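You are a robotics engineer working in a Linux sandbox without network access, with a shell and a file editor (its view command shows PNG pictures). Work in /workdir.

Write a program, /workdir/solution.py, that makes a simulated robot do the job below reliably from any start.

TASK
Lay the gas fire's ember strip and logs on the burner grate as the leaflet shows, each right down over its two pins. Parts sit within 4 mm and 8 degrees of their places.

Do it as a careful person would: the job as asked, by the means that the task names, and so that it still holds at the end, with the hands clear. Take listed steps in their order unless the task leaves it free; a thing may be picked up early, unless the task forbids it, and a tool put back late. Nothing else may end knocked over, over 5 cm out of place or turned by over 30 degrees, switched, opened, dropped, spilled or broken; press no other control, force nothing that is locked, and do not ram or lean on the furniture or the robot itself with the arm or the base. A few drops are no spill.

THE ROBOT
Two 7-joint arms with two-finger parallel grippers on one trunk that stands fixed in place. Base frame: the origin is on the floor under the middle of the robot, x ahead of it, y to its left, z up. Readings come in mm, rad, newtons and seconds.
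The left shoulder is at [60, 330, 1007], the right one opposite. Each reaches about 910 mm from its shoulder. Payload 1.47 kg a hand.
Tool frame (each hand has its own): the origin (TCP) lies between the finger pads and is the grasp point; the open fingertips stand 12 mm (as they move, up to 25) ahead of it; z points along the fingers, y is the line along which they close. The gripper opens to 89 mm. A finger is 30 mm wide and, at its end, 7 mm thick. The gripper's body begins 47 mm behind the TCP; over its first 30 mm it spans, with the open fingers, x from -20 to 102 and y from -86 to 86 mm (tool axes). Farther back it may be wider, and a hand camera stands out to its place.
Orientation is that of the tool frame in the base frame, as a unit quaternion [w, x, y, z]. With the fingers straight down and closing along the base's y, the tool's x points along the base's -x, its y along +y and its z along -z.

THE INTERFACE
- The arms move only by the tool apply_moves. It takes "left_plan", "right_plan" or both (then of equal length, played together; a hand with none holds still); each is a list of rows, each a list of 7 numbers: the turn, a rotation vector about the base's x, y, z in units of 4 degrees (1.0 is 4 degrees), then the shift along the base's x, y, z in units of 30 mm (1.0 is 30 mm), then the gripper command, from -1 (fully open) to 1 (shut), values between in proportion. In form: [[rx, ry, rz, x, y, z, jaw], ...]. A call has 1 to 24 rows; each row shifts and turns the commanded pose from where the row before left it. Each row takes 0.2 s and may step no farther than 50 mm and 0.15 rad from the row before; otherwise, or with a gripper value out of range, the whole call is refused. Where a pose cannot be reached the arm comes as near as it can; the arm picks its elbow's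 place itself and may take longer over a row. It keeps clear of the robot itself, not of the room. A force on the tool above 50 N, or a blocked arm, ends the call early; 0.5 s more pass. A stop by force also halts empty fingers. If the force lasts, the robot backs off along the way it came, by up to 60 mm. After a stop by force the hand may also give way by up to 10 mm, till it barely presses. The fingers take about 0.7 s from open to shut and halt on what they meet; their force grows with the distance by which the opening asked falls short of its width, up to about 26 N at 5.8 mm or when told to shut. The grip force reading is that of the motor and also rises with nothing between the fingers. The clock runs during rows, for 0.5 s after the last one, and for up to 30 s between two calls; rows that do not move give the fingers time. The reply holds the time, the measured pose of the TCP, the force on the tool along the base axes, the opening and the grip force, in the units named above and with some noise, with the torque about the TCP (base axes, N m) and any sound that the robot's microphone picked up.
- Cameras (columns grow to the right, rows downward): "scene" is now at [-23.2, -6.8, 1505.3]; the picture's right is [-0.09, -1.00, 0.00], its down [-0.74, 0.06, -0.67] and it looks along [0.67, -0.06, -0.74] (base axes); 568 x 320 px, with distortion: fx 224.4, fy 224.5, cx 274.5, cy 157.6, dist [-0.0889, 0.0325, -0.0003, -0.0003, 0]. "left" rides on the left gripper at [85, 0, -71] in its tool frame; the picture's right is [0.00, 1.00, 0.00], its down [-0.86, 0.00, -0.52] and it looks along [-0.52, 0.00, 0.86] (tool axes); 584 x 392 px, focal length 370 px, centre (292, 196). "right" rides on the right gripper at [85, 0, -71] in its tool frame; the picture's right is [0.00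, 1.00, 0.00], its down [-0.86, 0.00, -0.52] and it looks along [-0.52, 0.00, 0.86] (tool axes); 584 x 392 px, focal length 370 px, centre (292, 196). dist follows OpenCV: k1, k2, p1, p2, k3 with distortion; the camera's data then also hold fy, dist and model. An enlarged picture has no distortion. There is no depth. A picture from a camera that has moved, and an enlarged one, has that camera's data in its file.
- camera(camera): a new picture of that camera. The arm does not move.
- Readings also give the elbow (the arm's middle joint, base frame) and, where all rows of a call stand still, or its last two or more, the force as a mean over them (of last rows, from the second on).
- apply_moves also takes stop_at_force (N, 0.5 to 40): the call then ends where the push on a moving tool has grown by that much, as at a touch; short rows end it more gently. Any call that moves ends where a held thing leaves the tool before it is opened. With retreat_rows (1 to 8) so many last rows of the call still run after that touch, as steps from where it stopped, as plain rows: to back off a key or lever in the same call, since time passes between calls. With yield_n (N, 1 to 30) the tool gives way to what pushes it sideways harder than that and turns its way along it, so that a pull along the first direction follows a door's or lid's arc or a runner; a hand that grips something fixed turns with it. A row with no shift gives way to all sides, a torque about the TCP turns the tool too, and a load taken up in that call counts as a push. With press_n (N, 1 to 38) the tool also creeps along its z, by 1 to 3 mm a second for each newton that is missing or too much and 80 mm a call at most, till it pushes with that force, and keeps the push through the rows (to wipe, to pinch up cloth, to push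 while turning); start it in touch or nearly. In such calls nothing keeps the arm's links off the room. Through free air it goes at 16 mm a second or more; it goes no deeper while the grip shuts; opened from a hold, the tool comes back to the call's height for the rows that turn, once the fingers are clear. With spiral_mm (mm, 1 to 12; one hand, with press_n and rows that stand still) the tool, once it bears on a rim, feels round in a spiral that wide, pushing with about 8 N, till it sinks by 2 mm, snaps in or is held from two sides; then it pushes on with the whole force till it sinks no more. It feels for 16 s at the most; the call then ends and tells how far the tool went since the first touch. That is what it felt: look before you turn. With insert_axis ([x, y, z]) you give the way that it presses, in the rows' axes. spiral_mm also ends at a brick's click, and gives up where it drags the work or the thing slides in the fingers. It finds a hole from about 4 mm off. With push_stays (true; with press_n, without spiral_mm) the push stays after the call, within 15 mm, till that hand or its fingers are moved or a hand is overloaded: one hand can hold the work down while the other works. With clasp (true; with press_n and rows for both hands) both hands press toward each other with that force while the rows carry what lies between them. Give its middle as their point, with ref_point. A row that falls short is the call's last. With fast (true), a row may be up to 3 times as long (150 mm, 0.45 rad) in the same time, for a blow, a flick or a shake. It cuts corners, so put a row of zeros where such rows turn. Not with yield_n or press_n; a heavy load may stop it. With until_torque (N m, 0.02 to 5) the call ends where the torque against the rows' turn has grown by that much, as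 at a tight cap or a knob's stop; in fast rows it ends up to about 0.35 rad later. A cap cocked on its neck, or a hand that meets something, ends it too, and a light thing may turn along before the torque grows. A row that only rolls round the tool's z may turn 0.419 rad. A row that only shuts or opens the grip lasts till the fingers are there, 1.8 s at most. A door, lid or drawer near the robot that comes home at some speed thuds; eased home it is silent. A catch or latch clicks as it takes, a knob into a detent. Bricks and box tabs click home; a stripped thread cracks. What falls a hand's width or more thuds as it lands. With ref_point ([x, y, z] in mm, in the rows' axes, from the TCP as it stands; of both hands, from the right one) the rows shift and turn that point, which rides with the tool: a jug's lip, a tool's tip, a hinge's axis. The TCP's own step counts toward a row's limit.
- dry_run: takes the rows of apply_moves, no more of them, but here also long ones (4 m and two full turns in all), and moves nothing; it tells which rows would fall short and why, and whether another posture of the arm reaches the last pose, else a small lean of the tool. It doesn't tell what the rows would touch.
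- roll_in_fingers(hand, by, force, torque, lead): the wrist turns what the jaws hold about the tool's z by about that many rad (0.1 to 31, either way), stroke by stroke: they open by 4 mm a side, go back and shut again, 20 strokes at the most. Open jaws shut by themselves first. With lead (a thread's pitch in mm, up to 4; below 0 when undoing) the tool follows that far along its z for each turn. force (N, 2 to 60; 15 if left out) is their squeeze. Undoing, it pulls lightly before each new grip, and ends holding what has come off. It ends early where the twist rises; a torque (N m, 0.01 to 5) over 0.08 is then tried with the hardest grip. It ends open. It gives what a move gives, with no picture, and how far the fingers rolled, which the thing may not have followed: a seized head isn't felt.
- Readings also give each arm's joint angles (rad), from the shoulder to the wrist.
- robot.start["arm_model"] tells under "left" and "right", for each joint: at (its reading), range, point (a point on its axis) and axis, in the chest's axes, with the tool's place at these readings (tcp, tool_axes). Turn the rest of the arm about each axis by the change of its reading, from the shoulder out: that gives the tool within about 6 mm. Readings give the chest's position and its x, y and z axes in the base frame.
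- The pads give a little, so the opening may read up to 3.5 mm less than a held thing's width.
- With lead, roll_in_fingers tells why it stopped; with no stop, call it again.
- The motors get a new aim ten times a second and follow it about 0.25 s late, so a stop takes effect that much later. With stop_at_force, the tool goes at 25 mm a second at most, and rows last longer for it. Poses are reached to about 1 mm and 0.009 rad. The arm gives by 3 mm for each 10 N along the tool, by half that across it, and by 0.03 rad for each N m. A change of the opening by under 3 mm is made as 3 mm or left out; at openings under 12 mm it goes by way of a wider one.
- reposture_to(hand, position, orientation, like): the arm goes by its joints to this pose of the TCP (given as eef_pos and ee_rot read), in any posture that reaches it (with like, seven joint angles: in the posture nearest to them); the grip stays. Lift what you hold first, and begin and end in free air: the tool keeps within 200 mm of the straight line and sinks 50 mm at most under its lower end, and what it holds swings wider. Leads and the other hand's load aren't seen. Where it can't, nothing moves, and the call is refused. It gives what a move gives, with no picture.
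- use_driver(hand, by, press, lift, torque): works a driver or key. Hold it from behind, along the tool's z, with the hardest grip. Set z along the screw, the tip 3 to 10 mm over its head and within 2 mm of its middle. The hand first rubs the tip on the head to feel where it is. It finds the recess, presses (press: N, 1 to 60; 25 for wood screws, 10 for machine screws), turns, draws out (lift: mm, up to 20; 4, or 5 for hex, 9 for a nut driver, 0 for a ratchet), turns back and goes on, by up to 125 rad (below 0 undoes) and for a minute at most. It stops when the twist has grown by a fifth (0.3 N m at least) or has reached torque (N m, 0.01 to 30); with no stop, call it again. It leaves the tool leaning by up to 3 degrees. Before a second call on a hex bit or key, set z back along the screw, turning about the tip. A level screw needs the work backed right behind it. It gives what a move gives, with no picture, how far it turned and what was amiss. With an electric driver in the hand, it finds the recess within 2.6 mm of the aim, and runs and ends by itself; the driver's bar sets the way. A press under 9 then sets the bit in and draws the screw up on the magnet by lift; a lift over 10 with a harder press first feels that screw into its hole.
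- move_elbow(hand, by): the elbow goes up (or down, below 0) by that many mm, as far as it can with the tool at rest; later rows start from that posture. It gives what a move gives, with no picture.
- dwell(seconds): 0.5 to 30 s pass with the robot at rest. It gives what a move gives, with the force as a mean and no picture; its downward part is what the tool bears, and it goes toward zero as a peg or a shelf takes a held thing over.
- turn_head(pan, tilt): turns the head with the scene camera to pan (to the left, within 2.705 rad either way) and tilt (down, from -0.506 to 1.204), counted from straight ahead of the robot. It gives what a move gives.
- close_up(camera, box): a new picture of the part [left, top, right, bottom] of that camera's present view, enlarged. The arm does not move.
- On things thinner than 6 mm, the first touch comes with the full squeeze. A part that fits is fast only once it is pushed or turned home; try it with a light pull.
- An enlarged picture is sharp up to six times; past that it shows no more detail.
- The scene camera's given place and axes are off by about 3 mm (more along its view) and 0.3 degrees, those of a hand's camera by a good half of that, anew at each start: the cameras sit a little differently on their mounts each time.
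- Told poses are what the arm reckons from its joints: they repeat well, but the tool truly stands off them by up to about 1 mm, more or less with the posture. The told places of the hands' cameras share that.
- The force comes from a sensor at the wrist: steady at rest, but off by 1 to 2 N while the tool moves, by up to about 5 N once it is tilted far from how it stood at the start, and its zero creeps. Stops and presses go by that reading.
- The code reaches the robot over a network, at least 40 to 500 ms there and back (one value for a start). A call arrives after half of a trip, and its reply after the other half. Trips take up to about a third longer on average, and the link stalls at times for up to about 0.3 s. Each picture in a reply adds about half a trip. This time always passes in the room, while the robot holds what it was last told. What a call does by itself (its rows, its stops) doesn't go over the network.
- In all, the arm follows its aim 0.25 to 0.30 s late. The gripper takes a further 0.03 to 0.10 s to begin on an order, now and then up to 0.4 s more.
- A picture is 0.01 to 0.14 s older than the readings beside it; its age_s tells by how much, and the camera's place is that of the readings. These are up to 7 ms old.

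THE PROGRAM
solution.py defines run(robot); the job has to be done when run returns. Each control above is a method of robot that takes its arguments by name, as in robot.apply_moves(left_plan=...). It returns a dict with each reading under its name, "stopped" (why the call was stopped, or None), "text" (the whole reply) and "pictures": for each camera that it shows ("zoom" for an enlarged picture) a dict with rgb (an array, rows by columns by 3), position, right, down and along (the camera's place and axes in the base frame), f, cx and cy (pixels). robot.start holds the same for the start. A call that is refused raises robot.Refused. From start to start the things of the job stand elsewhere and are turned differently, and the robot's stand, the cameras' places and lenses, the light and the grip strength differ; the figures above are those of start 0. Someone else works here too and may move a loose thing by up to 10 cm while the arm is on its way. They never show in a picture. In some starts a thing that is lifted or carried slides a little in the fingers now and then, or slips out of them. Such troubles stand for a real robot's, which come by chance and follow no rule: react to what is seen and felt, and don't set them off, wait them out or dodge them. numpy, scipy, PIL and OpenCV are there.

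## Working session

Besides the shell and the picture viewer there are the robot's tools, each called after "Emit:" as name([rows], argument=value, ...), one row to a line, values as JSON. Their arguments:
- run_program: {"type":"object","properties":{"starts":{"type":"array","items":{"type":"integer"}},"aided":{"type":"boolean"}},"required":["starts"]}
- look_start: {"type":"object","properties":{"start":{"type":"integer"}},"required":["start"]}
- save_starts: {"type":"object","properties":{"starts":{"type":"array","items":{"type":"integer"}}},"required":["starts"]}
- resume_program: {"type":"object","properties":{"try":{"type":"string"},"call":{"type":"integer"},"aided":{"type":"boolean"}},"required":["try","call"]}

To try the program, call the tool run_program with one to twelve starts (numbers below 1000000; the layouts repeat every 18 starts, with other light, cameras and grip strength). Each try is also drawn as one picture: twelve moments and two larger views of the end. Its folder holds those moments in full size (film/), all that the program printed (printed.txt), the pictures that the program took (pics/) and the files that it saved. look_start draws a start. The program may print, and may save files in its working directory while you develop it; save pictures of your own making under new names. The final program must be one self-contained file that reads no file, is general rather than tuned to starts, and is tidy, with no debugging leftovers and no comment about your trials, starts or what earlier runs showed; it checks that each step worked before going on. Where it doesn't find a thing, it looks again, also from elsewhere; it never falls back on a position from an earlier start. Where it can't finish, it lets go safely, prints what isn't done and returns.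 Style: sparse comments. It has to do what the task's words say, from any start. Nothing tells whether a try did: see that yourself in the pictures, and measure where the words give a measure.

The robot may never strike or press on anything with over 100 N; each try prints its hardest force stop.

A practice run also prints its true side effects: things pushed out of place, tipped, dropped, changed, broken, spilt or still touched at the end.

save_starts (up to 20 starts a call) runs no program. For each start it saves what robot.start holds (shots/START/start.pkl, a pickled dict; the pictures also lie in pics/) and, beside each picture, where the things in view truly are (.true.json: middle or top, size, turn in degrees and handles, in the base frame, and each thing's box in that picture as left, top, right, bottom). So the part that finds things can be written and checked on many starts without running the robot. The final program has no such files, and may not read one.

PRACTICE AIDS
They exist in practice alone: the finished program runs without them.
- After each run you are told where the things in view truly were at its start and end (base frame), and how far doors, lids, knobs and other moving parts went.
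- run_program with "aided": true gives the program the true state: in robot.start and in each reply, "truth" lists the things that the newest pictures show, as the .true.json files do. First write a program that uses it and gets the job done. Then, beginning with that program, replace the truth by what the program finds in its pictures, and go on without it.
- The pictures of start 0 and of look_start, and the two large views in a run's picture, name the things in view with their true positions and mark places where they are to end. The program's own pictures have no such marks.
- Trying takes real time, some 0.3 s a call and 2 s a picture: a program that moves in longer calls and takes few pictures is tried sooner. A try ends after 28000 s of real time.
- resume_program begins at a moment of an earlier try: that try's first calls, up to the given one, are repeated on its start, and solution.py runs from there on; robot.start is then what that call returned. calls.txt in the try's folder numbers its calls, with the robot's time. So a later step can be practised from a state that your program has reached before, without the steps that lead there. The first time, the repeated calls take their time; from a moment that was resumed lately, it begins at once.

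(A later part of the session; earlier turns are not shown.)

```bash
cd /workdir && cat src/b_vision.py
```

```text
# ---------------------------------------------------------------- seeing

class View:
    """A picture and its camera. mount is the camera's error as known so far, shared by its views."""

    def __init__(self, data, mount):
        self.data, self.mount = data, mount
        self.told = pose(data["position"], np.stack([data["right"], data["down"], data["along"]], 1))
        self.rgb = np.asarray(data["rgb"], np.float32)
        self.grey = self.rgb.mean(2)
        self.size = np.array(self.grey.shape[::-1])

    @property
    def frame(self):
        return self.told @ twist(self.mount)

    @property
    def eye(self):
        return self.frame[:3, 3]

    def project(self, points):
        data, seen = self.data, local(self.frame, points)
        xy = seen[..., :2] / np.maximum(seen[..., 2:], 1.0)
        if data.get("dist") is not None:
            square = np.minimum((xy ** 2).sum(-1, keepdims=True), 2.5)
            xy = xy * (1 + data["dist"][0] * square + data["dist"][1] * square ** 2)
        return xy * (data["f"], data.get("fy", data["f"])) + (data["cx"], data["cy"])

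    def border(self, points):
        """How many pixels the points lie inside the picture."""
        pixels = self.project(points)
        return np.minimum(pixels, self.size - pixels).min(-1)

    def sample(self, image, points):
        """The image at a list or a grid of points in the room; NaN outside the picture."""
        pixels = (self.project(points) - 0.5).astype(np.float32)
        grid = pixels if pixels.ndim == 3 else pixels[None]
        values = cv2.remap(image, grid, None, cv2.INTER_LINEAR, borderValue=(np.nan,) * 4)
        return values.reshape(pixels.shape[:-1] + image.shape[2:])

    def grain(self, point, coarseness):
        """The picture's pattern of that many mm at the distance of point, with even contrast."""
        blur = max(0.7, coarseness * self.data["f"] / np.linalg.norm(point - self.eye))
        band = cv2.GaussianBlur(np.log(self.grey + 8), (0, 0), blur)
        band -= cv2.GaussianBlur(band, (0, 0), 2.5 * blur)
        return band / np.sqrt(cv2.GaussianBlur(band ** 2, (0, 0), 4 * blur) + 2e-4)

    def silhouette(self, solids):
        mask = np.zeros(self.grey.shape, np.float32)
        for solid in solids:
            pixels = np.clip(self.project(apply(solid.frame, CORNERS * solid.half)), -2e4, 2e4)
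            cv2.fillConvexPoly(mask, cv2.convexHull(pixels.astype(np.int32)), 1.0)
        return mask


def at_height(eye, point, z):
    return eye + (point - eye) * (z - eye[2]) / (point[..., 2:] - eye[2])


# Says that points of a thing lie at those seen (camera frame) along the weights, which are 1 / uncertainty long.
Sighting = namedtuple("Sighting", "view points seen weights")


def sighting_of(view, point, place, across, along):
    """Says that point is at place, as uncertain as given across and along the line of sight."""
    seen = local(view.frame, place)
    side = unit(np.cross(seen, [0, 1, 0]))
    weights = np.array([side / across, np.cross(unit(seen), side) / across, unit(seen) / along])
    return Sighting(view, np.tile(point, (3, 1)), np.tile(seen, (3, 1)), weights)


def misfit(sighting, frame):
    view, points, seen, weights = sighting
    return ((local(view.frame, apply(frame, points)) - seen) * weights).sum(1)


def fit_pose(frame, sightings, play, pivot=None):
    """Moves frame onto the sightings; play is how far it may shift and turn along the pivot's axes."""
    pivot = frame if pivot is None else pivot
    rest = np.linalg.inv(pivot) @ frame

    def moved(x):
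        return pivot @ twist(x * play) @ rest

    def errors(x):
        return np.concatenate([misfit(sighting, moved(x)) for sighting in sightings] + [x])

    result = least_squares(errors, np.zeros(6), loss="soft_l1")
    return moved(result.x), np.abs(result.fun[:-6])


def fit_held(frame, pivot, near, far):
    """The pose of a part that may have slid in the fingers, from the hand's own sightings and from others."""
    slide, arm = np.array([1.5, 0.3, 2.0, 0.02, 0.025, 0.003]), np.array([0.7, 0.7, 0.6, 0.002, 0.002, 0.003])
    rest = np.linalg.inv(pivot) @ frame

    def frames(x):
        slid = twist(x[:6] * slide) @ rest
        return pivot @ slid, pivot @ twist(x[6:] * arm) @ slid

    def errors(x):
        told, true = frames(x)
        return np.concatenate([misfit(s, told) for s in near] + [misfit(s, true) for s in far] + [x])

    return frames(least_squares(errors, np.zeros(12), loss="soft_l1").x)[1]


def climb(score, frame, pivot, spread, rounds=16):
    """The pose near frame that score, which takes many at once, likes best; and that score."""
    random, rest = np.random.default_rng(0), np.linalg.inv(pivot) @ frame
    mean, scatter = np.zeros(6), np.diag(np.square(spread))
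    for _ in range(rounds):
        tries = random.multivariate_normal(mean, scatter, 250)
        best = tries[np.argsort(-score(pivot @ twist(tries) @ rest))[:20]]
        mean, scatter = best.mean(0), 0.3 * scatter + 0.7 * (best - mean).T @ (best - mean) / len(best)
    frame = pivot @ twist(mean) @ rest
    return frame, score(frame[None])[0]


class Bark:
    """The pattern on a part's upper side, from a view in which its pose is known."""

    def __init__(self, part, view, frame):
        points = back_of(part)
        studs = [Solid(stud.frame, stud.half + 3) for stud in solids_of(part.name, frame)[1:]]
        points = points[view.sample(view.silhouette(studs), apply(frame, points)) == 0]
        self.points = np.random.default_rng(0).permutation(points)[:1200]
        self.view, self.frame = view, frame

    def find(self, view, frame, pivot, spread):
        """The part's pose in another view, and the likeness there (1 at best)."""
        def pattern(frames):
            return unit(np.nan_to_num(view.sample(grain, apply_all(frames, self.points))))

        def moved(x):
            return pivot @ twist((x - 1) * spread) @ np.linalg.inv(pivot) @ frame

        middle = self.points.mean(0)
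        for coarseness in (1.2, 0.5):
            known = unit(self.view.sample(self.view.grain(apply(self.frame, middle), coarseness), apply(self.frame, self.points)))
            grain = view.grain(apply(frame, middle), coarseness)
            frame = climb(lambda frames: pattern(frames) @ known, frame, pivot, spread * (coarseness / 1.2) ** 1.5, 10)[0]
        result = least_squares(lambda x: np.r_[pattern(moved(x)[None])[0] - known, 0.01 * (x - 1)], np.ones(6),
                               diff_step=0.02, loss="cauchy", f_scale=0.02, max_nfev=15)
        return moved(result.x), pattern(moved(result.x)[None])[0] @ known

    def sight(self, view, frame, pivot, spread):
        frame, likeness = self.find(view, frame, pivot, spread)
        return [sighting_of(view, point, apply(frame, point), 0.7, np.inf) for point in self.points[:12] if likeness > 0.35]


def dark_circles(view, guess, plane, reach):
    """Yields middle and radius of the hole-like circles near guess in the plane of two axes, the clearest first."""
    pitch = 0.25 if reach < 20 else 0.5
    ticks = np.arange(-int((reach + 7) / pitch), int((reach + 7) / pitch) + 1) * pitch
    grid = np.stack(np.meshgrid(ticks, ticks), -1)
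    scale = view.data["f"] / np.linalg.norm(guess - view.eye)
    grey = cv2.GaussianBlur(view.grey, (0, 0), max(0.6, 0.1 * scale))
    patch = cv2.GaussianBlur(np.log(view.sample(grey, guess + grid @ plane) + 8), (0, 0), 0.3 / pitch)
    slope = np.nan_to_num(np.stack(np.gradient(patch, pitch)[::-1], -1))
    slope /= np.linalg.norm(slope, axis=-1, keepdims=True) + 0.08
    near = grid[abs(ticks) < 6][:, abs(ticks) < 6]
    ring = np.exp(-0.5 * ((np.linalg.norm(near, axis=-1) - HOLE_RADIUS) / 0.35) ** 2)
    kernel = unit(near) * (ring / ring.sum())[..., None]
    score = sum(cv2.filter2D(slope[..., k], -1, kernel[..., k]) for k in (0, 1))
    score[np.linalg.norm(grid, axis=-1) > reach] = 0

    around = np.arange(72) * np.pi / 36
    basis = np.stack([np.cos(around), np.sin(around), np.ones(72)], 1)
    steps = np.linspace(-1.3, 1.3, 53)
    while score.max() > 0.3:
        middle, radius = grid[np.unravel_index(score.argmax(), score.shape)], HOLE_RADIUS
        score[np.linalg.norm(grid - middle, axis=-1) < HOLE_RADIUS] = 0
        for _ in range(2):
            spokes = middle + basis[:, None, :2] * (radius + steps)[:, None]
            profile = cv2.GaussianBlur(view.sample(grey, guess + spokes @ plane), (0, 0), 3, sigmaY=0.8)
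            rise = np.nan_to_num(np.gradient(profile, axis=1))
            rim, usable = steps[rise.argmax(1)], rise.max(1) > 0
            weight = usable * 1.0
            for width in (0.6, 0.3, 0.2, 0.15, 0.15):
                change = np.linalg.lstsq(basis * weight[:, None], rim * weight, rcond=None)[0]
                error = np.abs(rim - basis @ change)
                weight = usable / (1 + (error / width) ** 2)
            middle, radius = middle + change[:2], radius + change[2]
        if (usable & (error < 0.3 + 0.15 / scale)).mean() > 0.7:
            yield guess + middle @ plane, radius


def sight_hole(view, frame, hole, reach):
    for middle, radius in dark_circles(view, apply(frame, hole), frame[:3, :2].T, reach):
        far = np.linalg.norm(middle - view.eye)
        blur = 0.05 + 0.3 * far / view.data["f"]
        if abs(radius - HOLE_RADIUS) < 0.3 + blur + HOLE_RADIUS * reach / far:
            place = view.eye + (middle - view.eye) * HOLE_RADIUS / radius
            return sighting_of(view, hole, place, 0.4, far * blur / HOLE_RADIUS)
    return None


def sight_holes(views, part, frame, reach):
    """Each hole as the first of the views that finds it has it."""
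    sightings = []
    for hole in holes_of(part):
        point = apply(frame, hole)
        showing = sorted((view for view in views if view.border(point) > 0), key=lambda view: -view.border(point))
        sightings += itertools.islice(filter(None, (sight_hole(view, frame, hole, reach) for view in showing)), 1)
    return sightings


def level_pose(part, sightings, z):
    """The part lying level at height z with its holes on the two lines of sight, if they fit it."""
    a, b = [at_height(s.view.eye, apply(s.view.frame, s.seen[0]), z + part.height) for s in sightings]
    if abs(np.linalg.norm(b - a) - part.span) > 1.8:
        return None
    return level((a + b) / 2 - UP * part.height, np.arctan2(b[1] - a[1], b[0] - a[0]))


def contour(solids, eye):
    """Points on the boxes' edges that bound them as seen from eye, and the ways outward there."""
    points, normals = [], []
    for (frame, half, _), k, si, sj in itertools.product(solids, range(3), (-1, 1), (-1, 1)):
        i, j, source = (k + 1) % 3, (k + 2) % 3, local(frame, eye)
        if (si * source[i] > half[i]) == (sj * source[j] > half[j]):
            continue
        edge = np.zeros((max(2, int(half[k] / 2)), 3))
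        edge[:, k] = np.linspace(3 - half[k], half[k] - 3, len(edge))
        edge[:, i], edge[:, j] = si * half[i], sj * half[j]
        out = unit(np.cross(np.eye(3)[k], edge - source))
        points.append(apply(frame, edge))
        normals.append(out * np.sign(out[:, [i]] * si + out[:, [j]] * sj) @ frame[:3, :3].T)
    return np.vstack(points), np.vstack(normals)


def sight_grate(view, frame, reach, others=()):
    """The steps from dark to light near the grate's expected outline, and how many were looked for."""
    points, out = contour(grate_body(frame), view.eye)
    mask = view.silhouette(grate_body(frame) + list(others))
    free = (view.sample(mask, points + 2.5 * out) == 0) & (view.sample(mask, points + 5 * out) == 0)
    free &= points[:, 2] > TABLE_Z + 35  # lower edges merge with the shadow
    steps = np.arange(-reach - 1.5, reach + 1.55, 0.1)
    lines = points[:, None] + steps[:, None] * out[:, None]
    profile = view.sample(cv2.GaussianBlur(view.grey, (0, 0), 0.8), lines)
    rise = np.nan_to_num(np.gradient(cv2.GaussianBlur(profile, (0, 1), 2.5), axis=1))
    row, best = np.arange(len(points)), rise[:, 15:-15].argmax(1) + 15
    good = free & (profile[row, best + 14] + 10 > 1.6 * (profile[row, best - 14] + 10))
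    sighting = Sighting(view, local(frame, points[good]), local(view.frame, lines[row, best][good]),
                        out[good] @ view.frame[:3, :3] / 0.3)
    return sighting, free.sum()


def fit_grate(views, frame, reaches, others=()):
    """The grate's pose refined on its outline, and the share of the outline that fits."""
    share = 0.0
    for reach in reaches:
        sightings, counts = zip(*[sight_grate(view, frame, reach, others) for view in views])
        frame, errors = fit_pose(frame, sightings, np.array([20, 20, 0, 0, 0, 0.2]))
        share = (errors < 4).sum() / max(sum(counts), 40)
    return frame, share


def calibrate(views, mounts, frame):
    """Fits the cameras' mounts and the grate's pose to all views of it; gives that pose and how well it fits."""
    mount_play = np.array([2.0, 2.0, 3.0, 0.004, 0.004, 0.004])
    arm_play = np.array([0.5, 0.5, 0.5, 0.001, 0.001, 0.001])
    riding = [view.mount is not mounts["scene"] for view in views]

    def unpack(x):
        for mount, part in zip(mounts.values(), x[3:].reshape(-1, 6)):
            mount[:] = part * mount_play
        return frame @ level((20 * x[0], 20 * x[1], 0), 0.1 * x[2])

    def errors(x):
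        grate, slack = unpack(x), x[21:].reshape(-1, 6) * arm_play
        return np.concatenate([0.3 * misfit(sighting, grate @ twist(six * rides))
                               for sighting, six, rides in zip(sightings, slack, riding)] + [x])

    x = np.zeros(21 + 6 * len(views))
    for reach in (12, 6, 3, 1.5):
        grate = unpack(x)
        sightings, counts = zip(*[sight_grate(view, grate, reach) for view in views])
        result = least_squares(errors, x, loss="soft_l1", max_nfev=8)
        x = result.x
    return unpack(x), (abs(result.fun[:-len(x)]) < 0.8).sum() / max(sum(counts), 40)


class TableMap:
    """The views laid out flat a little above the table top, with each cell's likely material."""

    CELL = 3.0

    def __init__(self, views):
        self.eye = views[0].eye
        x, y = np.meshgrid(np.arange(400, 1150, self.CELL), np.arange(-900, 700, self.CELL))
        self.cells = np.dstack([x, y, np.full_like(x, TABLE_Z + 18)])
        layers = np.array([view.sample(cv2.GaussianBlur(view.rgb, (0, 0), 1.2), self.cells) for view in views])
        count = np.isfinite(layers).sum(0)
        self.covered = count[..., 0] > 0
        red, green, blue = np.moveaxis(np.log(np.nansum(layers, 0) / np.maximum(count, 1) + 6), -1, 0)
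        colour = np.dstack([green, red - green, green - blue])

        u, v = (x - 750) / 300, (y + 100) / 600
        core = self.covered & (abs(u) < 0.8) & (abs(v) < 0.95)
        terms = np.dstack([u ** 0, u, v, u * u, u * v, v * v])
        table = np.median(colour[core & (green > np.percentile(green[core], 35))], axis=0)
        for _ in range(3):
            bare = core & (abs(colour - table) < (0.25, 0.05, 0.07)).all(2)
            normal = terms[bare].T @ terms[bare] + np.diag([1e-6, 5, 5, 20, 20, 20])
            table = terms @ np.linalg.solve(normal, terms[bare].T @ colour[bare])
        self.colour = colour - table
        odds = {name: (1 + (((self.colour - mean) / spread) ** 2).sum(2) / 6) ** -4.5 / np.prod(spread)
                for name, (mean, spread) in COLOURS.items()}
        total = sum(odds.values()) + 1.0
        self.chance = {name: (self.covered * value / total).astype(np.float32) for name, value in odds.items()}

    def table_top(self):
        """The table top's four corners."""
        bare = ((abs(self.colour) < (0.4, 0.06, 0.08)).all(2) & self.covered).astype(np.uint8)
        _, labels, stats, _ = cv2.connectedComponentsWithStats(cv2.morphologyEx(bare, cv2.MORPH_OPEN, np.ones((19, 19))))
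        wide = (labels > 0) & (stats[labels, cv2.CC_STAT_AREA] > 2000)
        points = at_height(self.eye, self.cells[wide], TABLE_Z)[:, :2]
        return cv2.boxPoints(cv2.minAreaRect(points.astype(np.float32))).astype(float)

    def inside(self, corners):
        return edge_margin(corners, at_height(self.eye, self.cells, TABLE_Z)) > 0

    def leaflet(self, corners):
        """The leaning leaflet as solids: none where there is none."""
        pale = (self.colour[..., 0] > -0.1) & (self.colour[..., 1] < -0.08) & (self.colour[..., 2] < -0.14)
        pale &= self.covered & self.inside(corners)
        count, labels, stats, _ = cv2.connectedComponentsWithStats(pale.astype(np.uint8))
        widths = stats[1:, cv2.CC_STAT_HEIGHT] * self.CELL
        if count < 2 or widths.max() < 250:
            return []
        sheet = labels == 1 + widths.argmax()
        rows = np.flatnonzero(sheet.any(1))
        foot = at_height(self.eye, self.cells[rows, sheet[rows].argmax(1)], TABLE_Z)
        step = foot[30:] - foot[:-30]
        slope = np.median(step[:, 0] / step[:, 1])
        ahead = np.percentile(foot[:, 0] - slope * foot[:, 1], 30)
        frame = level((ahead, 0, TABLE_Z), -np.arctan(slope)) @ pose(axes=rot([0, 0.42, 0]))
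        eye, cells = local(frame, self.eye), local(frame, self.cells[sheet])
        middle = np.percentile(at_height(eye[::-1], cells[:, ::-1], 0)[:, 1], (1, 99)).mean()
        return [Solid(frame @ pose((40, middle, 150)), np.array([42.0, 220.0, 155.0]))]

    def cell_of(self, points):
        return (at_height(self.eye, points, self.cells[0, 0, 2]) - self.cells[0, 0])[..., :2] / self.CELL

    def hidden_by(self, solids):
        mask = np.zeros(self.covered.shape, np.uint8)
        for solid in solids:
            cells = self.cell_of(apply(solid.frame, CORNERS * solid.half))
            cv2.fillConvexPoly(mask, cv2.convexHull(cells.round().astype(np.int32)), 1)
        return mask > 0

    def find_bar(self, chance, length, width):
        """The rectangle that best covers a patch of chance: its score (1 at best), middle and yaw."""
        ticks = np.arange(-int(np.hypot(length, width) / 2 / self.CELL) - 9, 0.5) * self.CELL
        x, y = np.meshgrid(*[np.r_[ticks, -ticks[-2::-1]]] * 2)
        best = (-1.0, None, 0.0)
        for step, count in ((np.pi / 24, 12), (np.pi / 144, 4)):
            for yaw in best[2] + step * np.arange(-count, count):
                out = np.maximum(abs(x * np.cos(yaw) + y * np.sin(yaw)) - length / 2,
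                                 abs(y * np.cos(yaw) - x * np.sin(yaw)) - width / 2)
                body, rim = np.clip(0.5 - out / 12, 0, 1), np.clip(1 - abs(out - 16) / 10, 0, 1)
                kernel = body / body.sum() - 0.8 * rim / rim.sum()
                score = cv2.filter2D(chance, -1, kernel, borderType=cv2.BORDER_CONSTANT)
                if score.max() > best[0]:
                    best = (score.max(), self.cells[np.unravel_index(score.argmax(), score.shape)], yaw)
        return best

    def find_part(self, part, free):
        """The part's rough pose on the table, or None."""
        chance = (self.chance[part.name] + self.chance[GRATE] * (part.name == "charred log")) * free
        score, middle, yaw = self.find_bar(chance, part.length, part.width * 1.2)
        if score < 0.4:
            return None
        middle = at_height(self.eye, middle, TABLE_Z + part.height / 2) - UP * part.height / 2
        shifts, turns = np.arange(-10, 11, 2), np.linspace(-50, 50, 21) / part.length
        frames = np.array([level(middle + (x, y, 0), yaw + turn) for x, y, turn in lattice(shifts, shifts, turns)])
        cells = self.cell_of(apply_all(frames, skin_of(part))).astype(np.float32)
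        return frames[cv2.remap(cv2.GaussianBlur(chance, (0, 0), 1.5), cells, None, cv2.INTER_LINEAR).sum(1).argmax()]


def edge_margin(corners, points):
    """How far the points lie inside the rectangle with these corners."""
    inward = unit(corners.mean(0) - (corners + np.roll(corners, 1, 0)) / 2)
    return ((points[..., None, :2] - corners) * inward).sum(-1).min(-1)
```

```bash
cd /workdir && cat src/d_plan.py src/e_job.py dev/dbg.py
```

```text
# ---------------------------------------------------------------- planning

class Relief:
    """How high the things on the table stand, grown by a margin, on a grid of millimetres."""

    CORNER, SHAPE = np.array([200, -1100]), np.array([1000, 2000])

    def __init__(self, solids, margin):
        self.top = np.full(self.SHAPE, TABLE_Z + margin - 1.5, np.float32)
        around = np.arange(16) * np.pi / 8
        faces = np.vstack([np.stack([0 * around, np.cos(around), np.sin(around)], 1), [[1, 0, 0], [-1, 0, 0]]])
        for frame, half, radius in solids:
            corners = apply(frame, CORNERS * (half + margin))[:, :2] - self.CORNER
            low, high = np.clip([corners.min(0), corners.max(0) + 2], 0, self.SHAPE).astype(int)
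            x, y = np.ogrid[low[0]:high[0], low[1]:high[1]]
            x, y = x + self.CORNER[0] - frame[0, 3], y + self.CORNER[1] - frame[1, 3]
            roof, floor = np.inf, -np.inf
            for face in faces if radius else faces[abs(faces).max(1) > 0.99]:
                out = abs(face) @ (half - (0, radius, radius)) + radius * np.linalg.norm(face[1:]) + margin
                nx, ny, nz = frame[:3, :3] @ face
                if nz >= 0:
                    roof = np.minimum(roof, (out - nx * x - ny * y) / (nz + 1e-6))
                else:
                    floor = np.maximum(floor, (out - nx * x - ny * y) / (nz - 1e-6))
            patch = self.top[low[0]:high[0], low[1]:high[1]]
            np.maximum(patch, np.where(roof > floor, roof + frame[2, 3], 0), out=patch)

    def lack(self, points):
        """How far each set of points would have to rise to be clear."""
        cells = np.clip((points[..., :2] - self.CORNER + 0.5).astype(int), 0, self.SHAPE - 1)
        return (self.top[cells[..., 0], cells[..., 1]] - points[..., 2]).max(-1)


# A finger's points are counted from the inner edge of its tip; the housing's lie in the tool frame.
FINGER = np.vstack([lattice(np.linspace(-16, 16, 7), (0, 7), (0,)), lattice((-8, 0, 8), (10, 13), (-8,)),
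                    lattice((-13, 0, 13), (16,), (-42,)), lattice((-6, 6), (24,), (-49,)),
                    lattice((-6, 6), (32,), (-57,)), lattice((0,), (40,), (-64,)), lattice((0,), (48,), (-72,))])
HOUSING = np.vstack([lattice(np.linspace(-20, 28, 7), (-50, -30, -10, 0, 10, 30, 50), (-47,)),
                     lattice((-52, -42, -32), (-17, 0, 17), (-80,)), lattice((72, 83, 94, 105), (-20, 0, 20), (-64,)),
                     lattice((105,), (-20, 20), (-97,)), lattice((-50, 0, 50), (-50, 0, 50), (-130, -240))])


def gripper_points(openings):
    openings = np.asarray(openings, float)[..., None]
    finger = FINGER + np.stack([0 * openings, openings / 2, finger_reach(openings - 6)], -1)
    return np.concatenate([finger, finger * (1, -1, 1), HOUSING + 0 * finger[..., :1, :]], -2)


# tool: its pose in the part's frame; width: the part's between the fingers
Grip = namedtuple("Grip", "tool width cost")
Errand = namedtuple("Errand", "cost hand grip start goal path")


@lru_cache(None)
def grips_of(part):
    """All the ways to hold the part, as one Grip of arrays."""
    offsets = [x for x in (0, -12, 12, -25, 25, -38, 38, -55, 55, -75, 75) if abs(x) < min(part.length / 2 - 30, 2e3 / part.height)]
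    rolls = np.radians([0, -6, 6, -12, 12, -16, 16, -20, 20, -24, 24, -28, 28, -31, 31, -35, 35])
    heft = part.length * part.width * part.height / 4e5
    grips = []
    for facing, pitch, roll in lattice((0, np.pi), np.radians([0, 10, -10, 20, 30, 40]), rolls):
        axes = tool_axes(facing, pitch, roll)
        width = np.linalg.norm([part.width * np.cos(roll), part.height * np.sin(roll)], 1.6)
        for offset, depth in lattice(offsets, (13, 10, 7.5, 5, 3, 1.5, 0, -2.5)):
            tool = pose((offset, 0, part.height / 2) - axes[:, 2] * (finger_reach(width) - depth), axes)
            bite = depth + 8 * np.tan(abs(pitch)) - 0.2 * width * abs(np.sin(roll))
            holes = local(tool @ HAND_CAMERA, holes_of(part))
            blind = ((abs(holes[:, 1]) + 8) / holes[:, 2]).clip(0, None)[holes[:, 2] > 0].min() > 0.53
            cost = (roll / 0.3) ** 2 + (pitch / 0.5) ** 2 + (offset * heft / 25) ** 2 + (max(0, 10 - bite) / 4) ** 2 + blind
            grips.append((tool, width, cost))
    tools, widths, costs = map(np.array, zip(*grips))
    clear = distance(solids_of(part.name, np.eye(4)), apply_all(tools, HOUSING)).min(1) > 4
    return Grip(tools[clear], widths[clear], costs[clear])


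class Planner:
    """Finds a hand, a grip and a way for one part among all the other things."""

    def __init__(self, part, solids, table, eye):
        self.part, self.table, self.eye = part, table, eye
        self.tight, self.easy, self.wide = [Relief(solids, margin) for margin in (1.5, 4.0, 14.0)]

    def crowding(self, tools, openings):
        """The cost of coming close to things with the hand at these poses and on its way out of them."""
        points, along = apply_all(tools, gripper_points(openings)), tools[:, None, :3, 2]
        points = np.concatenate([points - back * along for back in (0, 12, 30, 60)], 1)
        return np.where(self.tight.lack(points) > 0, np.inf, 0.7 * (self.easy.lack(points) > 0))

    def costs_at(self, hand, frame):
        """What each grip costs on top of its own where the part lies at frame."""
        grips = grips_of(self.part)
        tools = frame @ grips.tool
        costs = self.strain(hand, tools)
        usable = np.isfinite(costs)
        costs[usable] += self.crowding(tools[usable], grips.width[usable] + 6)
        return costs

    @staticmethod
    def strain(hand, tools):
        spare = np.minimum(spare_reach(hand, tools), spare_reach(hand, shifted(tools, 40 * UP)))
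        facing = (unit(tools[..., :3, 0] * (1, 1, 0)) * outward(hand, tools[..., :3, 3])).sum(-1)
        return np.where((spare > 0) & (facing > -0.8), 0.3 * (1 - facing) + np.maximum(0, 1 - spare / 12), np.inf)

    def widest_opening(self, tool, width):
        openings = width + np.array([20, 14, 10, 8, 6])
        return openings[self.crowding(np.array([tool] * len(openings)), openings).argmin()]

    def path(self, hand, grip, start, goal):
        """The cost and the part's poses of a low way over the table from above start to above goal."""
        middle = pose(UP * self.part.height / 2)
        first, last = start @ middle, goal @ middle
        turn, shift = rotvec(last[:3, :3] @ first[:3, :3].T), (last - first)[:3, 3]
        points = np.vstack([skin_of(self.part), apply(grip.tool, gripper_points(grip.width))])
        share = np.linspace(0, 1, int(np.linalg.norm(shift) / 25 + np.linalg.norm(turn) / 0.15) + 6)[:, None]
        best = (np.inf, None)
        for bulge, haste in lattice((0, 25, 50, 90, 130, 180), (1, 0.7, 1.6)):
            places = first[:3, 3] + share * shift
            places -= bulge * np.sin(np.pi * share) * outward(hand, places)
            frames = np.array([pose(place, axes @ first[:3, :3]) for place, axes in zip(places, rot(share ** haste * turn))])
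            frames = frames @ np.linalg.inv(middle)
            height = frames[:, 2, 3] + np.maximum(self.wide.lack(apply_all(frames, points)), -shift[2] * share[:, 0])
            height = np.max([height, np.r_[height[1:], 0], np.r_[0, height[:-1]]], 0)
            height = np.minimum(np.maximum.accumulate(height), np.maximum.accumulate(height[::-1])[::-1])
            frames[:, 2, 3] = height
            margins = edge_margin(self.table, places)
            tools = frames @ grip.tool
            facing = (unit(tools[:, :3, 0] * (1, 1, 0)) * outward(hand, tools[:, :3, 3])).sum(1)
            if spare_reach(hand, tools).min() > -2 and facing.min() > -0.85 and margins.min() >= min(60, margins[0]):
                cost = (height.max() - TABLE_Z + 0.2 * bulge + 3 * abs(haste - 1)) / 100 + 0.2 * np.linalg.norm(turn)
                best = min(best, (cost, frames), key=lambda found: found[0])
        return best

    def first_workable(self, choices, start):
        """The cheapest errand from the first few of the (cost, hand, grip's number, goal) that have a way."""
        errands = []
        for cost, hand, number, goal in sorted(choices, key=lambda choice: choice[0])[:60]:
            grip = Grip(*(column[number] for column in grips_of(self.part)))
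            extra, path = self.path(hand, grip, start, goal)
            if path is not None:
                errands.append(Errand(cost + extra, hand, grip, start, goal, path))
            if len(errands) == 4:
                break
        return min(errands, key=lambda errand: errand.cost, default=None)

    def free_spots(self):
        """Poses on the table with room for the part and in plain sight, and what it costs that things are near."""
        frames = np.array([level((x, y, TABLE_Z), yaw) for x, y, yaw in
                           lattice(range(500, 900, 20), range(-700, 500, 25), np.arange(12) * np.pi / 6)])
        outline = skin_of(self.part)[::4] * (1, 1, 0) + UP * 15
        points = apply_all(frames, outline * (1, 1.5, 1))
        frames = frames[(self.wide.lack(points) < 0) & (edge_margin(self.table, points).min(1) > 25)]
        holes = apply_all(frames, holes_of(self.part))
        rays = np.concatenate([holes + far * unit(self.eye - holes) for far in range(0, 240, 10)], 1)
        frames = frames[self.wide.lack(rays) < 0]
        return frames, sum(0.5 * (self.wide.lack(apply_all(frames, outline * (1.1, k, 1))) > 0) for k in (2.5, 3.5))

    def to_seat(self, start, seat):
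        own = grips_of(self.part).cost
        choices = []
        for hand in SIDE:
            taking = own + self.costs_at(hand, start)
            for goal in (seat, seat @ HALF_TURN) if np.isfinite(taking).any() else ():
                costs = taking + self.costs_at(hand, goal)
                choices += [(costs[number], hand, number, goal) for number in cheapest(costs, 30)]
        return self.first_workable(choices, start)

    def to_spot(self, start, seat):
        """The errand that brings the part to where it is easiest to take to its seat from."""
        grips, (spots, nearness) = grips_of(self.part), self.free_spots()
        toll = 2 + nearness + np.linalg.norm((spots - start)[:, :3, 3], axis=1) / 300 + 0.2 * abs(spots - start)[:, :2, 0].sum(1)
        legs = [(hand, grips.cost + self.costs_at(hand, frame)) for frame in (start, seat, seat @ HALF_TURN) for hand in SIDE]
        choices = []
        for exact in (False, True):
            least, numbers = [], []
            for hand, costs in legs:
                short = np.argsort(costs)[:120]
                tools = spots[:, None] @ grips.tool[short]
                total = costs[short] + self.strain(hand, tools)
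                if exact:
                    total += [self.crowding(row, grips.width[short] + 6) for row in tools]
                least.append(total.min(1))
                numbers.append(short[total.argmin(1)])
            total = 0.4 * np.array(least[:2]) + np.min(least[2:], 0) + toll
            best = [np.unravel_index(k, total.shape) for k in cheapest(total.ravel(), 60)]
            choices = [(total[leg, spot], legs[leg][0], numbers[leg][spot], spots[spot]) for leg, spot in best]
            if not best:
                break
            spots, toll = spots[[spot for _, spot in best]], toll[[spot for _, spot in best]]
        return self.first_workable(choices, start)

    def errand(self, start, seat):
        direct = self.to_seat(start, seat)
        if direct and direct.cost < 6:
            return direct
        return min(filter(None, (direct, self.to_spot(start, seat))), key=lambda errand: errand.cost, default=None)


def cheapest(costs, count):
    order = np.argsort(costs)[:count]
    return order[np.isfinite(costs[order])]


def seat_of(part, frames):
    """Where the part belongs, given where its carriers are."""
    a, b = [apply(frames[name], (x, y, BAR_TOP if name == GRATE else PARTS[name].height)) for name, x, y in part.pins]
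    return level((a + b) / 2, np.arctan2(b[1] - a[1], b[0] - a[0]))


# ---------------------------------------------------------------- the job

def gap(part, one, other):
    """How far apart two poses put the part's holes."""
    ends = np.vstack([holes_of(part), holes_of(part) * (1, 1, 0)])
    return np.linalg.norm(apply(one, ends) - apply(other, ends), axis=1).max()


class Job:
    def __init__(self, robot):
        self.rig = Rig(robot)
        self.frames, self.laid = {}, []
        self.table, self.leaflet = None, []

    def solids(self, but=None):
        return self.leaflet + [solid for name, frame in self.frames.items() if name != but for solid in solids_of(name, frame)]

    def viewpoint(self, hand, point, far, spin, lean):
        """A tool pose whose camera looks at point, leaning outward by at least lean."""
        away = outward(hand, point)
        for lean in np.arange(lean, 1.2, 0.03):
            axes = rot(np.cross(away, UP) * lean) @ tool_axes(np.arctan2(away[1], away[0]) + spin, 0.544)
            tool = pose(point - axes @ apply(HAND_CAMERA, (0, 0, far)), axes)
            if spare_reach(hand, tool) > 15:
                break
        return tool

    def visit(self, hand, tool, **options):
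        self.rig.swing(hand, tool)
        self.rig.go(hand, [tool], rest=2, **options)
        return self.rig.look(hand)

    def find_grate(self, views):
        plan = TableMap(views)
        self.table = plan.table_top()
        self.leaflet = plan.leaflet(self.table)
        free = plan.inside(self.table) & ~plan.hidden_by(self.leaflet)
        score, middle, yaw = plan.find_bar((plan.chance[GRATE] + plan.chance["charred log"]) * free, 365, 210)
        middle = at_height(plan.eye, middle, TABLE_Z + 28) - 28 * UP
        fits = [fit_grate(views, level(middle, yaw + turn), (14, 8, 4, 2)) for turn in (0, np.pi)]
        frame, share = max(fits, key=lambda fit: fit[1])
        if share < 0.3:
            raise Setback("the grate is not in sight")
        return frame

    def prepare(self):
        rig = self.rig
        for hand in SIDE:
            rig.park(hand)
        rig.face_table()
        frame = self.find_grate(rig.table_views())
        middle = apply(frame, (0, -10, 45))
        views = [rig.zoom("scene", rig.overview, apply(frame, (x, -15, 45) + CORNERS * (105, 130, 30))) for x in (-90, 90)]
        for hand in SIDE:
            for spin, lean in ((0, 0.2), (1.4, 0.3), (2.3, 0.6), (-1.4, 0.6)):
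                views.append(self.visit(hand, self.viewpoint(hand, middle, 370, spin * SIDE[hand], lean)))
                note("calib", rig, hand)  #DBG
            rig.park(hand)
        self.frames[GRATE], share = calibrate(views, rig.mounts, frame)
        say("mounts", {k: v * [1, 1, 1, 1e3, 1e3, 1e3] for k, v in rig.mounts.items()}, "share %.2f" % share, versus(GRATE, self.frames[GRATE]))  #DBG

    def survey(self):
        views = self.rig.table_views()
        plan = TableMap(views)
        free = plan.inside(self.table) & ~plan.hidden_by(self.leaflet + solids_of(GRATE, self.frames[GRATE]))
        for name, part in PARTS.items():
            if name in self.laid:
                continue
            frame = None
            for reach in (5, 30):
                guess = self.frames.get(name) if reach == 5 else plan.find_part(part, free)
                if frame is None and guess is not None:
                    sightings = sight_holes(views, part, guess, reach)
                    if len(sightings) == 2:
                        frame = level_pose(part, sightings, guess[2, 3])
                if frame is not None:
                    break
            if frame is None:
                say("NOT FOUND", name, TRUE.get(name))  #DBG
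                self.frames.pop(name, None)
            else:
                if name in self.frames and gap(part, frame, self.frames[name]) > 1: say("  moved", name, off(self.frames[name], frame))  #DBG
                self.frames[name] = frame

    def watch(self, part, frame, hand, reach):
        near = sight_holes([self.rig.look(hand)], part, frame, reach)
        whole = self.rig.zoom("scene", self.rig.overview, apply(frame, holes_of(part)), reach + 10)
        far = sight_holes([whole], part, frame, reach)
        say("     see", *[tell(s, frame) for s in near], "|", *[tell(s, frame) for s in far], "|", versus(part.name, frame))  #DBG
        return near + far

    def take(self, part, errand, planner):
        rig, hand, grip, frame = self.rig, errand.hand, errand.grip, errand.start
        opening = planner.widest_opening(frame @ grip.tool, grip.width)
        lookout = drawn_in(hand, backed(frame @ grip.tool, 90))
        rig.swing(hand, lookout)
        rig.go(hand, [lookout], opening=opening, rest=2)
        note("lookout", rig, hand)  #DBG
        sightings = self.watch(part, frame, hand, 6)
        if not sightings:
            raise Setback(f"the {part.name} is no longer where it was")
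        frame = fit_pose(frame, sightings, np.array([3, 3, 0, 0, 0, 1.5 / part.span]))[0]
        tool = frame @ grip.tool
        rig.go(hand, [backed(tool, 50)])
        rig.move(hand, [tool], stride=4, stop_at_force=5, rest=1)
        note("down", rig, hand)  #DBG
        if np.linalg.norm((rig.tool(hand) - tool)[:3, 3]) > 4:
            raise Setback(f"the fingers met something over the {part.name}")
        rig.move(hand, opening=0, rest=1)
        note("shut %.1f" % grip.width, rig, hand)  #DBG
        if abs(rig.opening(hand) - grip.width) > 6:
            raise Setback(f"the fingers missed the {part.name}")
        self.watch(part, frame, hand, 6)
        return np.linalg.inv(rig.tool(hand)) @ frame

    def put(self, part, errand, planner, held):
        rig, hand, grip = self.rig, errand.hand, errand.grip
        seating = errand.goal[2, 3] > TABLE_Z + 10
        hover = shifted(errand.goal, UP * (PIN_HEIGHT * seating + 8))
        rig.go(hand, [frame @ grip.tool for frame in errand.path], stride=25, rest=2)
        note("carried", rig, hand)  #DBG
        for _ in range(3):
            frame = rig.tool(hand) @ held
            sightings = self.watch(part, frame, hand, 12)
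            pivot = frame @ pose((apply(grip.tool, (0, 0, 15))[0], 0, part.height / 2))
            fitted = fit_pose(frame, sightings, np.array([2, 0.8, 0.8, 0.005, 0.01, 0.008]), pivot)[0]
            say("     fit", off(frame, fitted), "to hover", off(hover, fitted))  #DBG
            held = np.linalg.inv(rig.tool(hand)) @ fitted
            if gap(part, fitted, hover) < 1.1:
                break
            rig.go(hand, [hover @ np.linalg.inv(fitted) @ rig.aims[hand]], stride=5, rest=2)
            note("hover", rig, hand)  #DBG
        rig.move(hand, [shifted(rig.aims[hand], -UP * ((hover - errand.goal)[2, 3] + 1))], stride=2.5, stop_at_force=4, rest=2)
        note("lowered", rig, hand)  #DBG
        frame = rig.tool(hand) @ held
        say("     at", off(errand.goal, frame))  #DBG
        self.watch(part, frame, hand, 12)
        rig.move(hand, opening=planner.widest_opening(rig.tool(hand), grip.width), rest=1)
        rig.go(hand, [drawn_in(hand, backed(rig.aims[hand], 70))], stride=15)
        self.frames[part.name] = errand.goal

    def seated(self, part):
        if part.name not in self.frames:
            return False
        seat = seat_of(part, self.frames)
        frame = min((self.frames[part.name], self.frames[part.name] @ HALF_TURN), key=lambda frame: gap(part, frame, seat))
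        if gap(part, frame, seat) < 2.5:
            say("  SEATED", off(seat, frame), versus(part.name, frame))  #DBG
            self.frames[part.name] = frame
            return True
        return False

    def lay(self, part):
        for _ in range(4):
            if part.name not in self.frames:
                return False
            planner = Planner(part, self.solids(but=part.name), self.table, self.rig.overview.eye)
            errand = planner.errand(self.frames[part.name], seat_of(part, self.frames))
            if errand is None:
                return False
            say(part.name, describe(part, errand))  #DBG
            try:
                self.put(part, errand, planner, self.take(part, errand, planner))
            except Setback as setback:
                print(setback)
                note("setback", self.rig, errand.hand)  #DBG
                self.rig.look(errand.hand)  #DBG
                self.rig.move(errand.hand, opening=errand.grip.width + 10, rest=1)
            self.rig.park(errand.hand)
            self.survey()
            if self.seated(part):
                self.laid.append(part.name)
                return True
        return False


def run(robot):
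    robot = Spy(robot)  #DBG
    job = Job(robot)
    job.prepare()
    job.survey()
    for part in PARTS.values():
        if not job.lay(part):
            print("Not done:", ", ".join(name for name in PARTS if name not in job.laid))
            break
    robot.finish(job)  #DBG


# ---- development aids
import pickle, time
np.set_printoptions(precision=1, suppress=True, linewidth=200)
TRUE = {}
LOG = open("log.txt", "w")
_print = print
def say(*a): _print(*a, file=LOG, flush=True)
def print(*a): _print(*a); say("!!", *a)
def off(a, b):
    d = np.linalg.inv(a) @ b
    return "(%.1f %.1f %.1f|%.1f %.1f %.1f)" % (*d[:3, 3], *np.degrees(rotvec(d[:3, :3])))
def versus(name, frame):
    t = TRUE.get(name)
    if t is None: return ""
    c = apply(frame, (12.5, -17.4, 38) if name == GRATE else (0, 0, (PARTS[name].height + 19 * bool(PARTS[name].studs)) / 2))
    d = (np.array(t["centre"]) - c) @ frame[:3, :3]
    return "true(%.1f %.1f %.1f yaw %.1f tilt %s)" % (*d, (t["yaw"] - np.degrees(yaw_of(frame)) + 90) % 180 - 90, t.get("tilt"))
def tell(s, frame):
    e, p = local(frame, s.view.eye), local(frame, apply(s.view.frame, s.seen[0]))
    q = at_height(e, p, s.points[0][2]) - s.points[0]
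    return "%+d:(%.1f %.1f)" % (np.sign(s.points[0][0]), q[0], q[1])
def note(tag, rig, hand):
    s = rig.state; t, a = rig.tool(hand), rig.aims[hand]
    extra = [l for l in s["text"].split("\n") if not l.startswith(("t:", "left_", "right_", "chest", "head")) and "joints allow" not in l and l.strip() and not l.startswith("stopped")]
    say("   #%d %s t%.0f" % (rig.robot.n, tag, s["t"]), "err", (t - a)[:3, 3], np.degrees(rotvec(t[:3, :3] @ a[:3, :3].T)), "F", s[hand + "_ft_force"], "o", s[hand + "_opening"], "q4,7", s[hand + "_joint angles"][3::3], (s["stopped"] or "")[:70], extra or "")
def describe(p, e):
    g = e.grip; z = g.tool[:3, 2]; x = g.tool[:3, 0]
    tip = g.tool[:3, 3] + z * finger_reach(g.width); t = (tip - (0, 0, p.height / 2))[1:] @ z[1:] / (z[1:] @ z[1:])
    return "%s cost %.1f f%+d o%+.0f p%+.0f r%+.0f d%.0f to %s %.0f" % (e.hand, e.cost, np.sign(x[0]), (tip - t * z)[0], np.degrees(np.arcsin(z[0] * np.sign(x[0]))), np.degrees(np.arctan2(z[1], -z[2])), t, e.goal[:3, 3], np.degrees(yaw_of(e.goal)))
class Spy:
    def __init__(self, robot):
        self.robot, self.start, self.Refused, self.n, self.shots, self.t0 = robot, robot.start, robot.Refused, 0, [], time.time()
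        self.last = robot.start
    def __getattr__(self, name):
        def call(**kw):
            self.n += 1
            try: r = getattr(self.robot, name)(**kw)
            except self.Refused as e:
                say("   refused", name, e); raise
            for t in r.get("truth") or []: TRUE[t["name"]] = t
            if "t" in r: self.last = r
            for p in (r.get("pictures") or {}).values():
                p = dict(p); p["rgb"] = cv2.imencode(".png", np.asarray(p["rgb"], np.uint8))[1]
                p.update(n=self.n, cam=kw.get("camera"), truth=dict(TRUE), state={k: v for k, v in self.last.items() if k not in ("pictures", "text", "truth", "arm_model")})
                with open("shots.bin", "ab") as f: pickle.dump(p, f)
            return r
        return call
    def finish(self, job):
        pickle.dump(dict(mounts=job.rig.mounts, frames=job.frames, laid=job.laid, table=job.table, leaflet=[tuple(s) for s in job.leaflet]), open("job.pkl", "wb"))
        print("laid", len(job.laid), "calls", self.n, "real %.0f" % (time.time() - self.t0))
```

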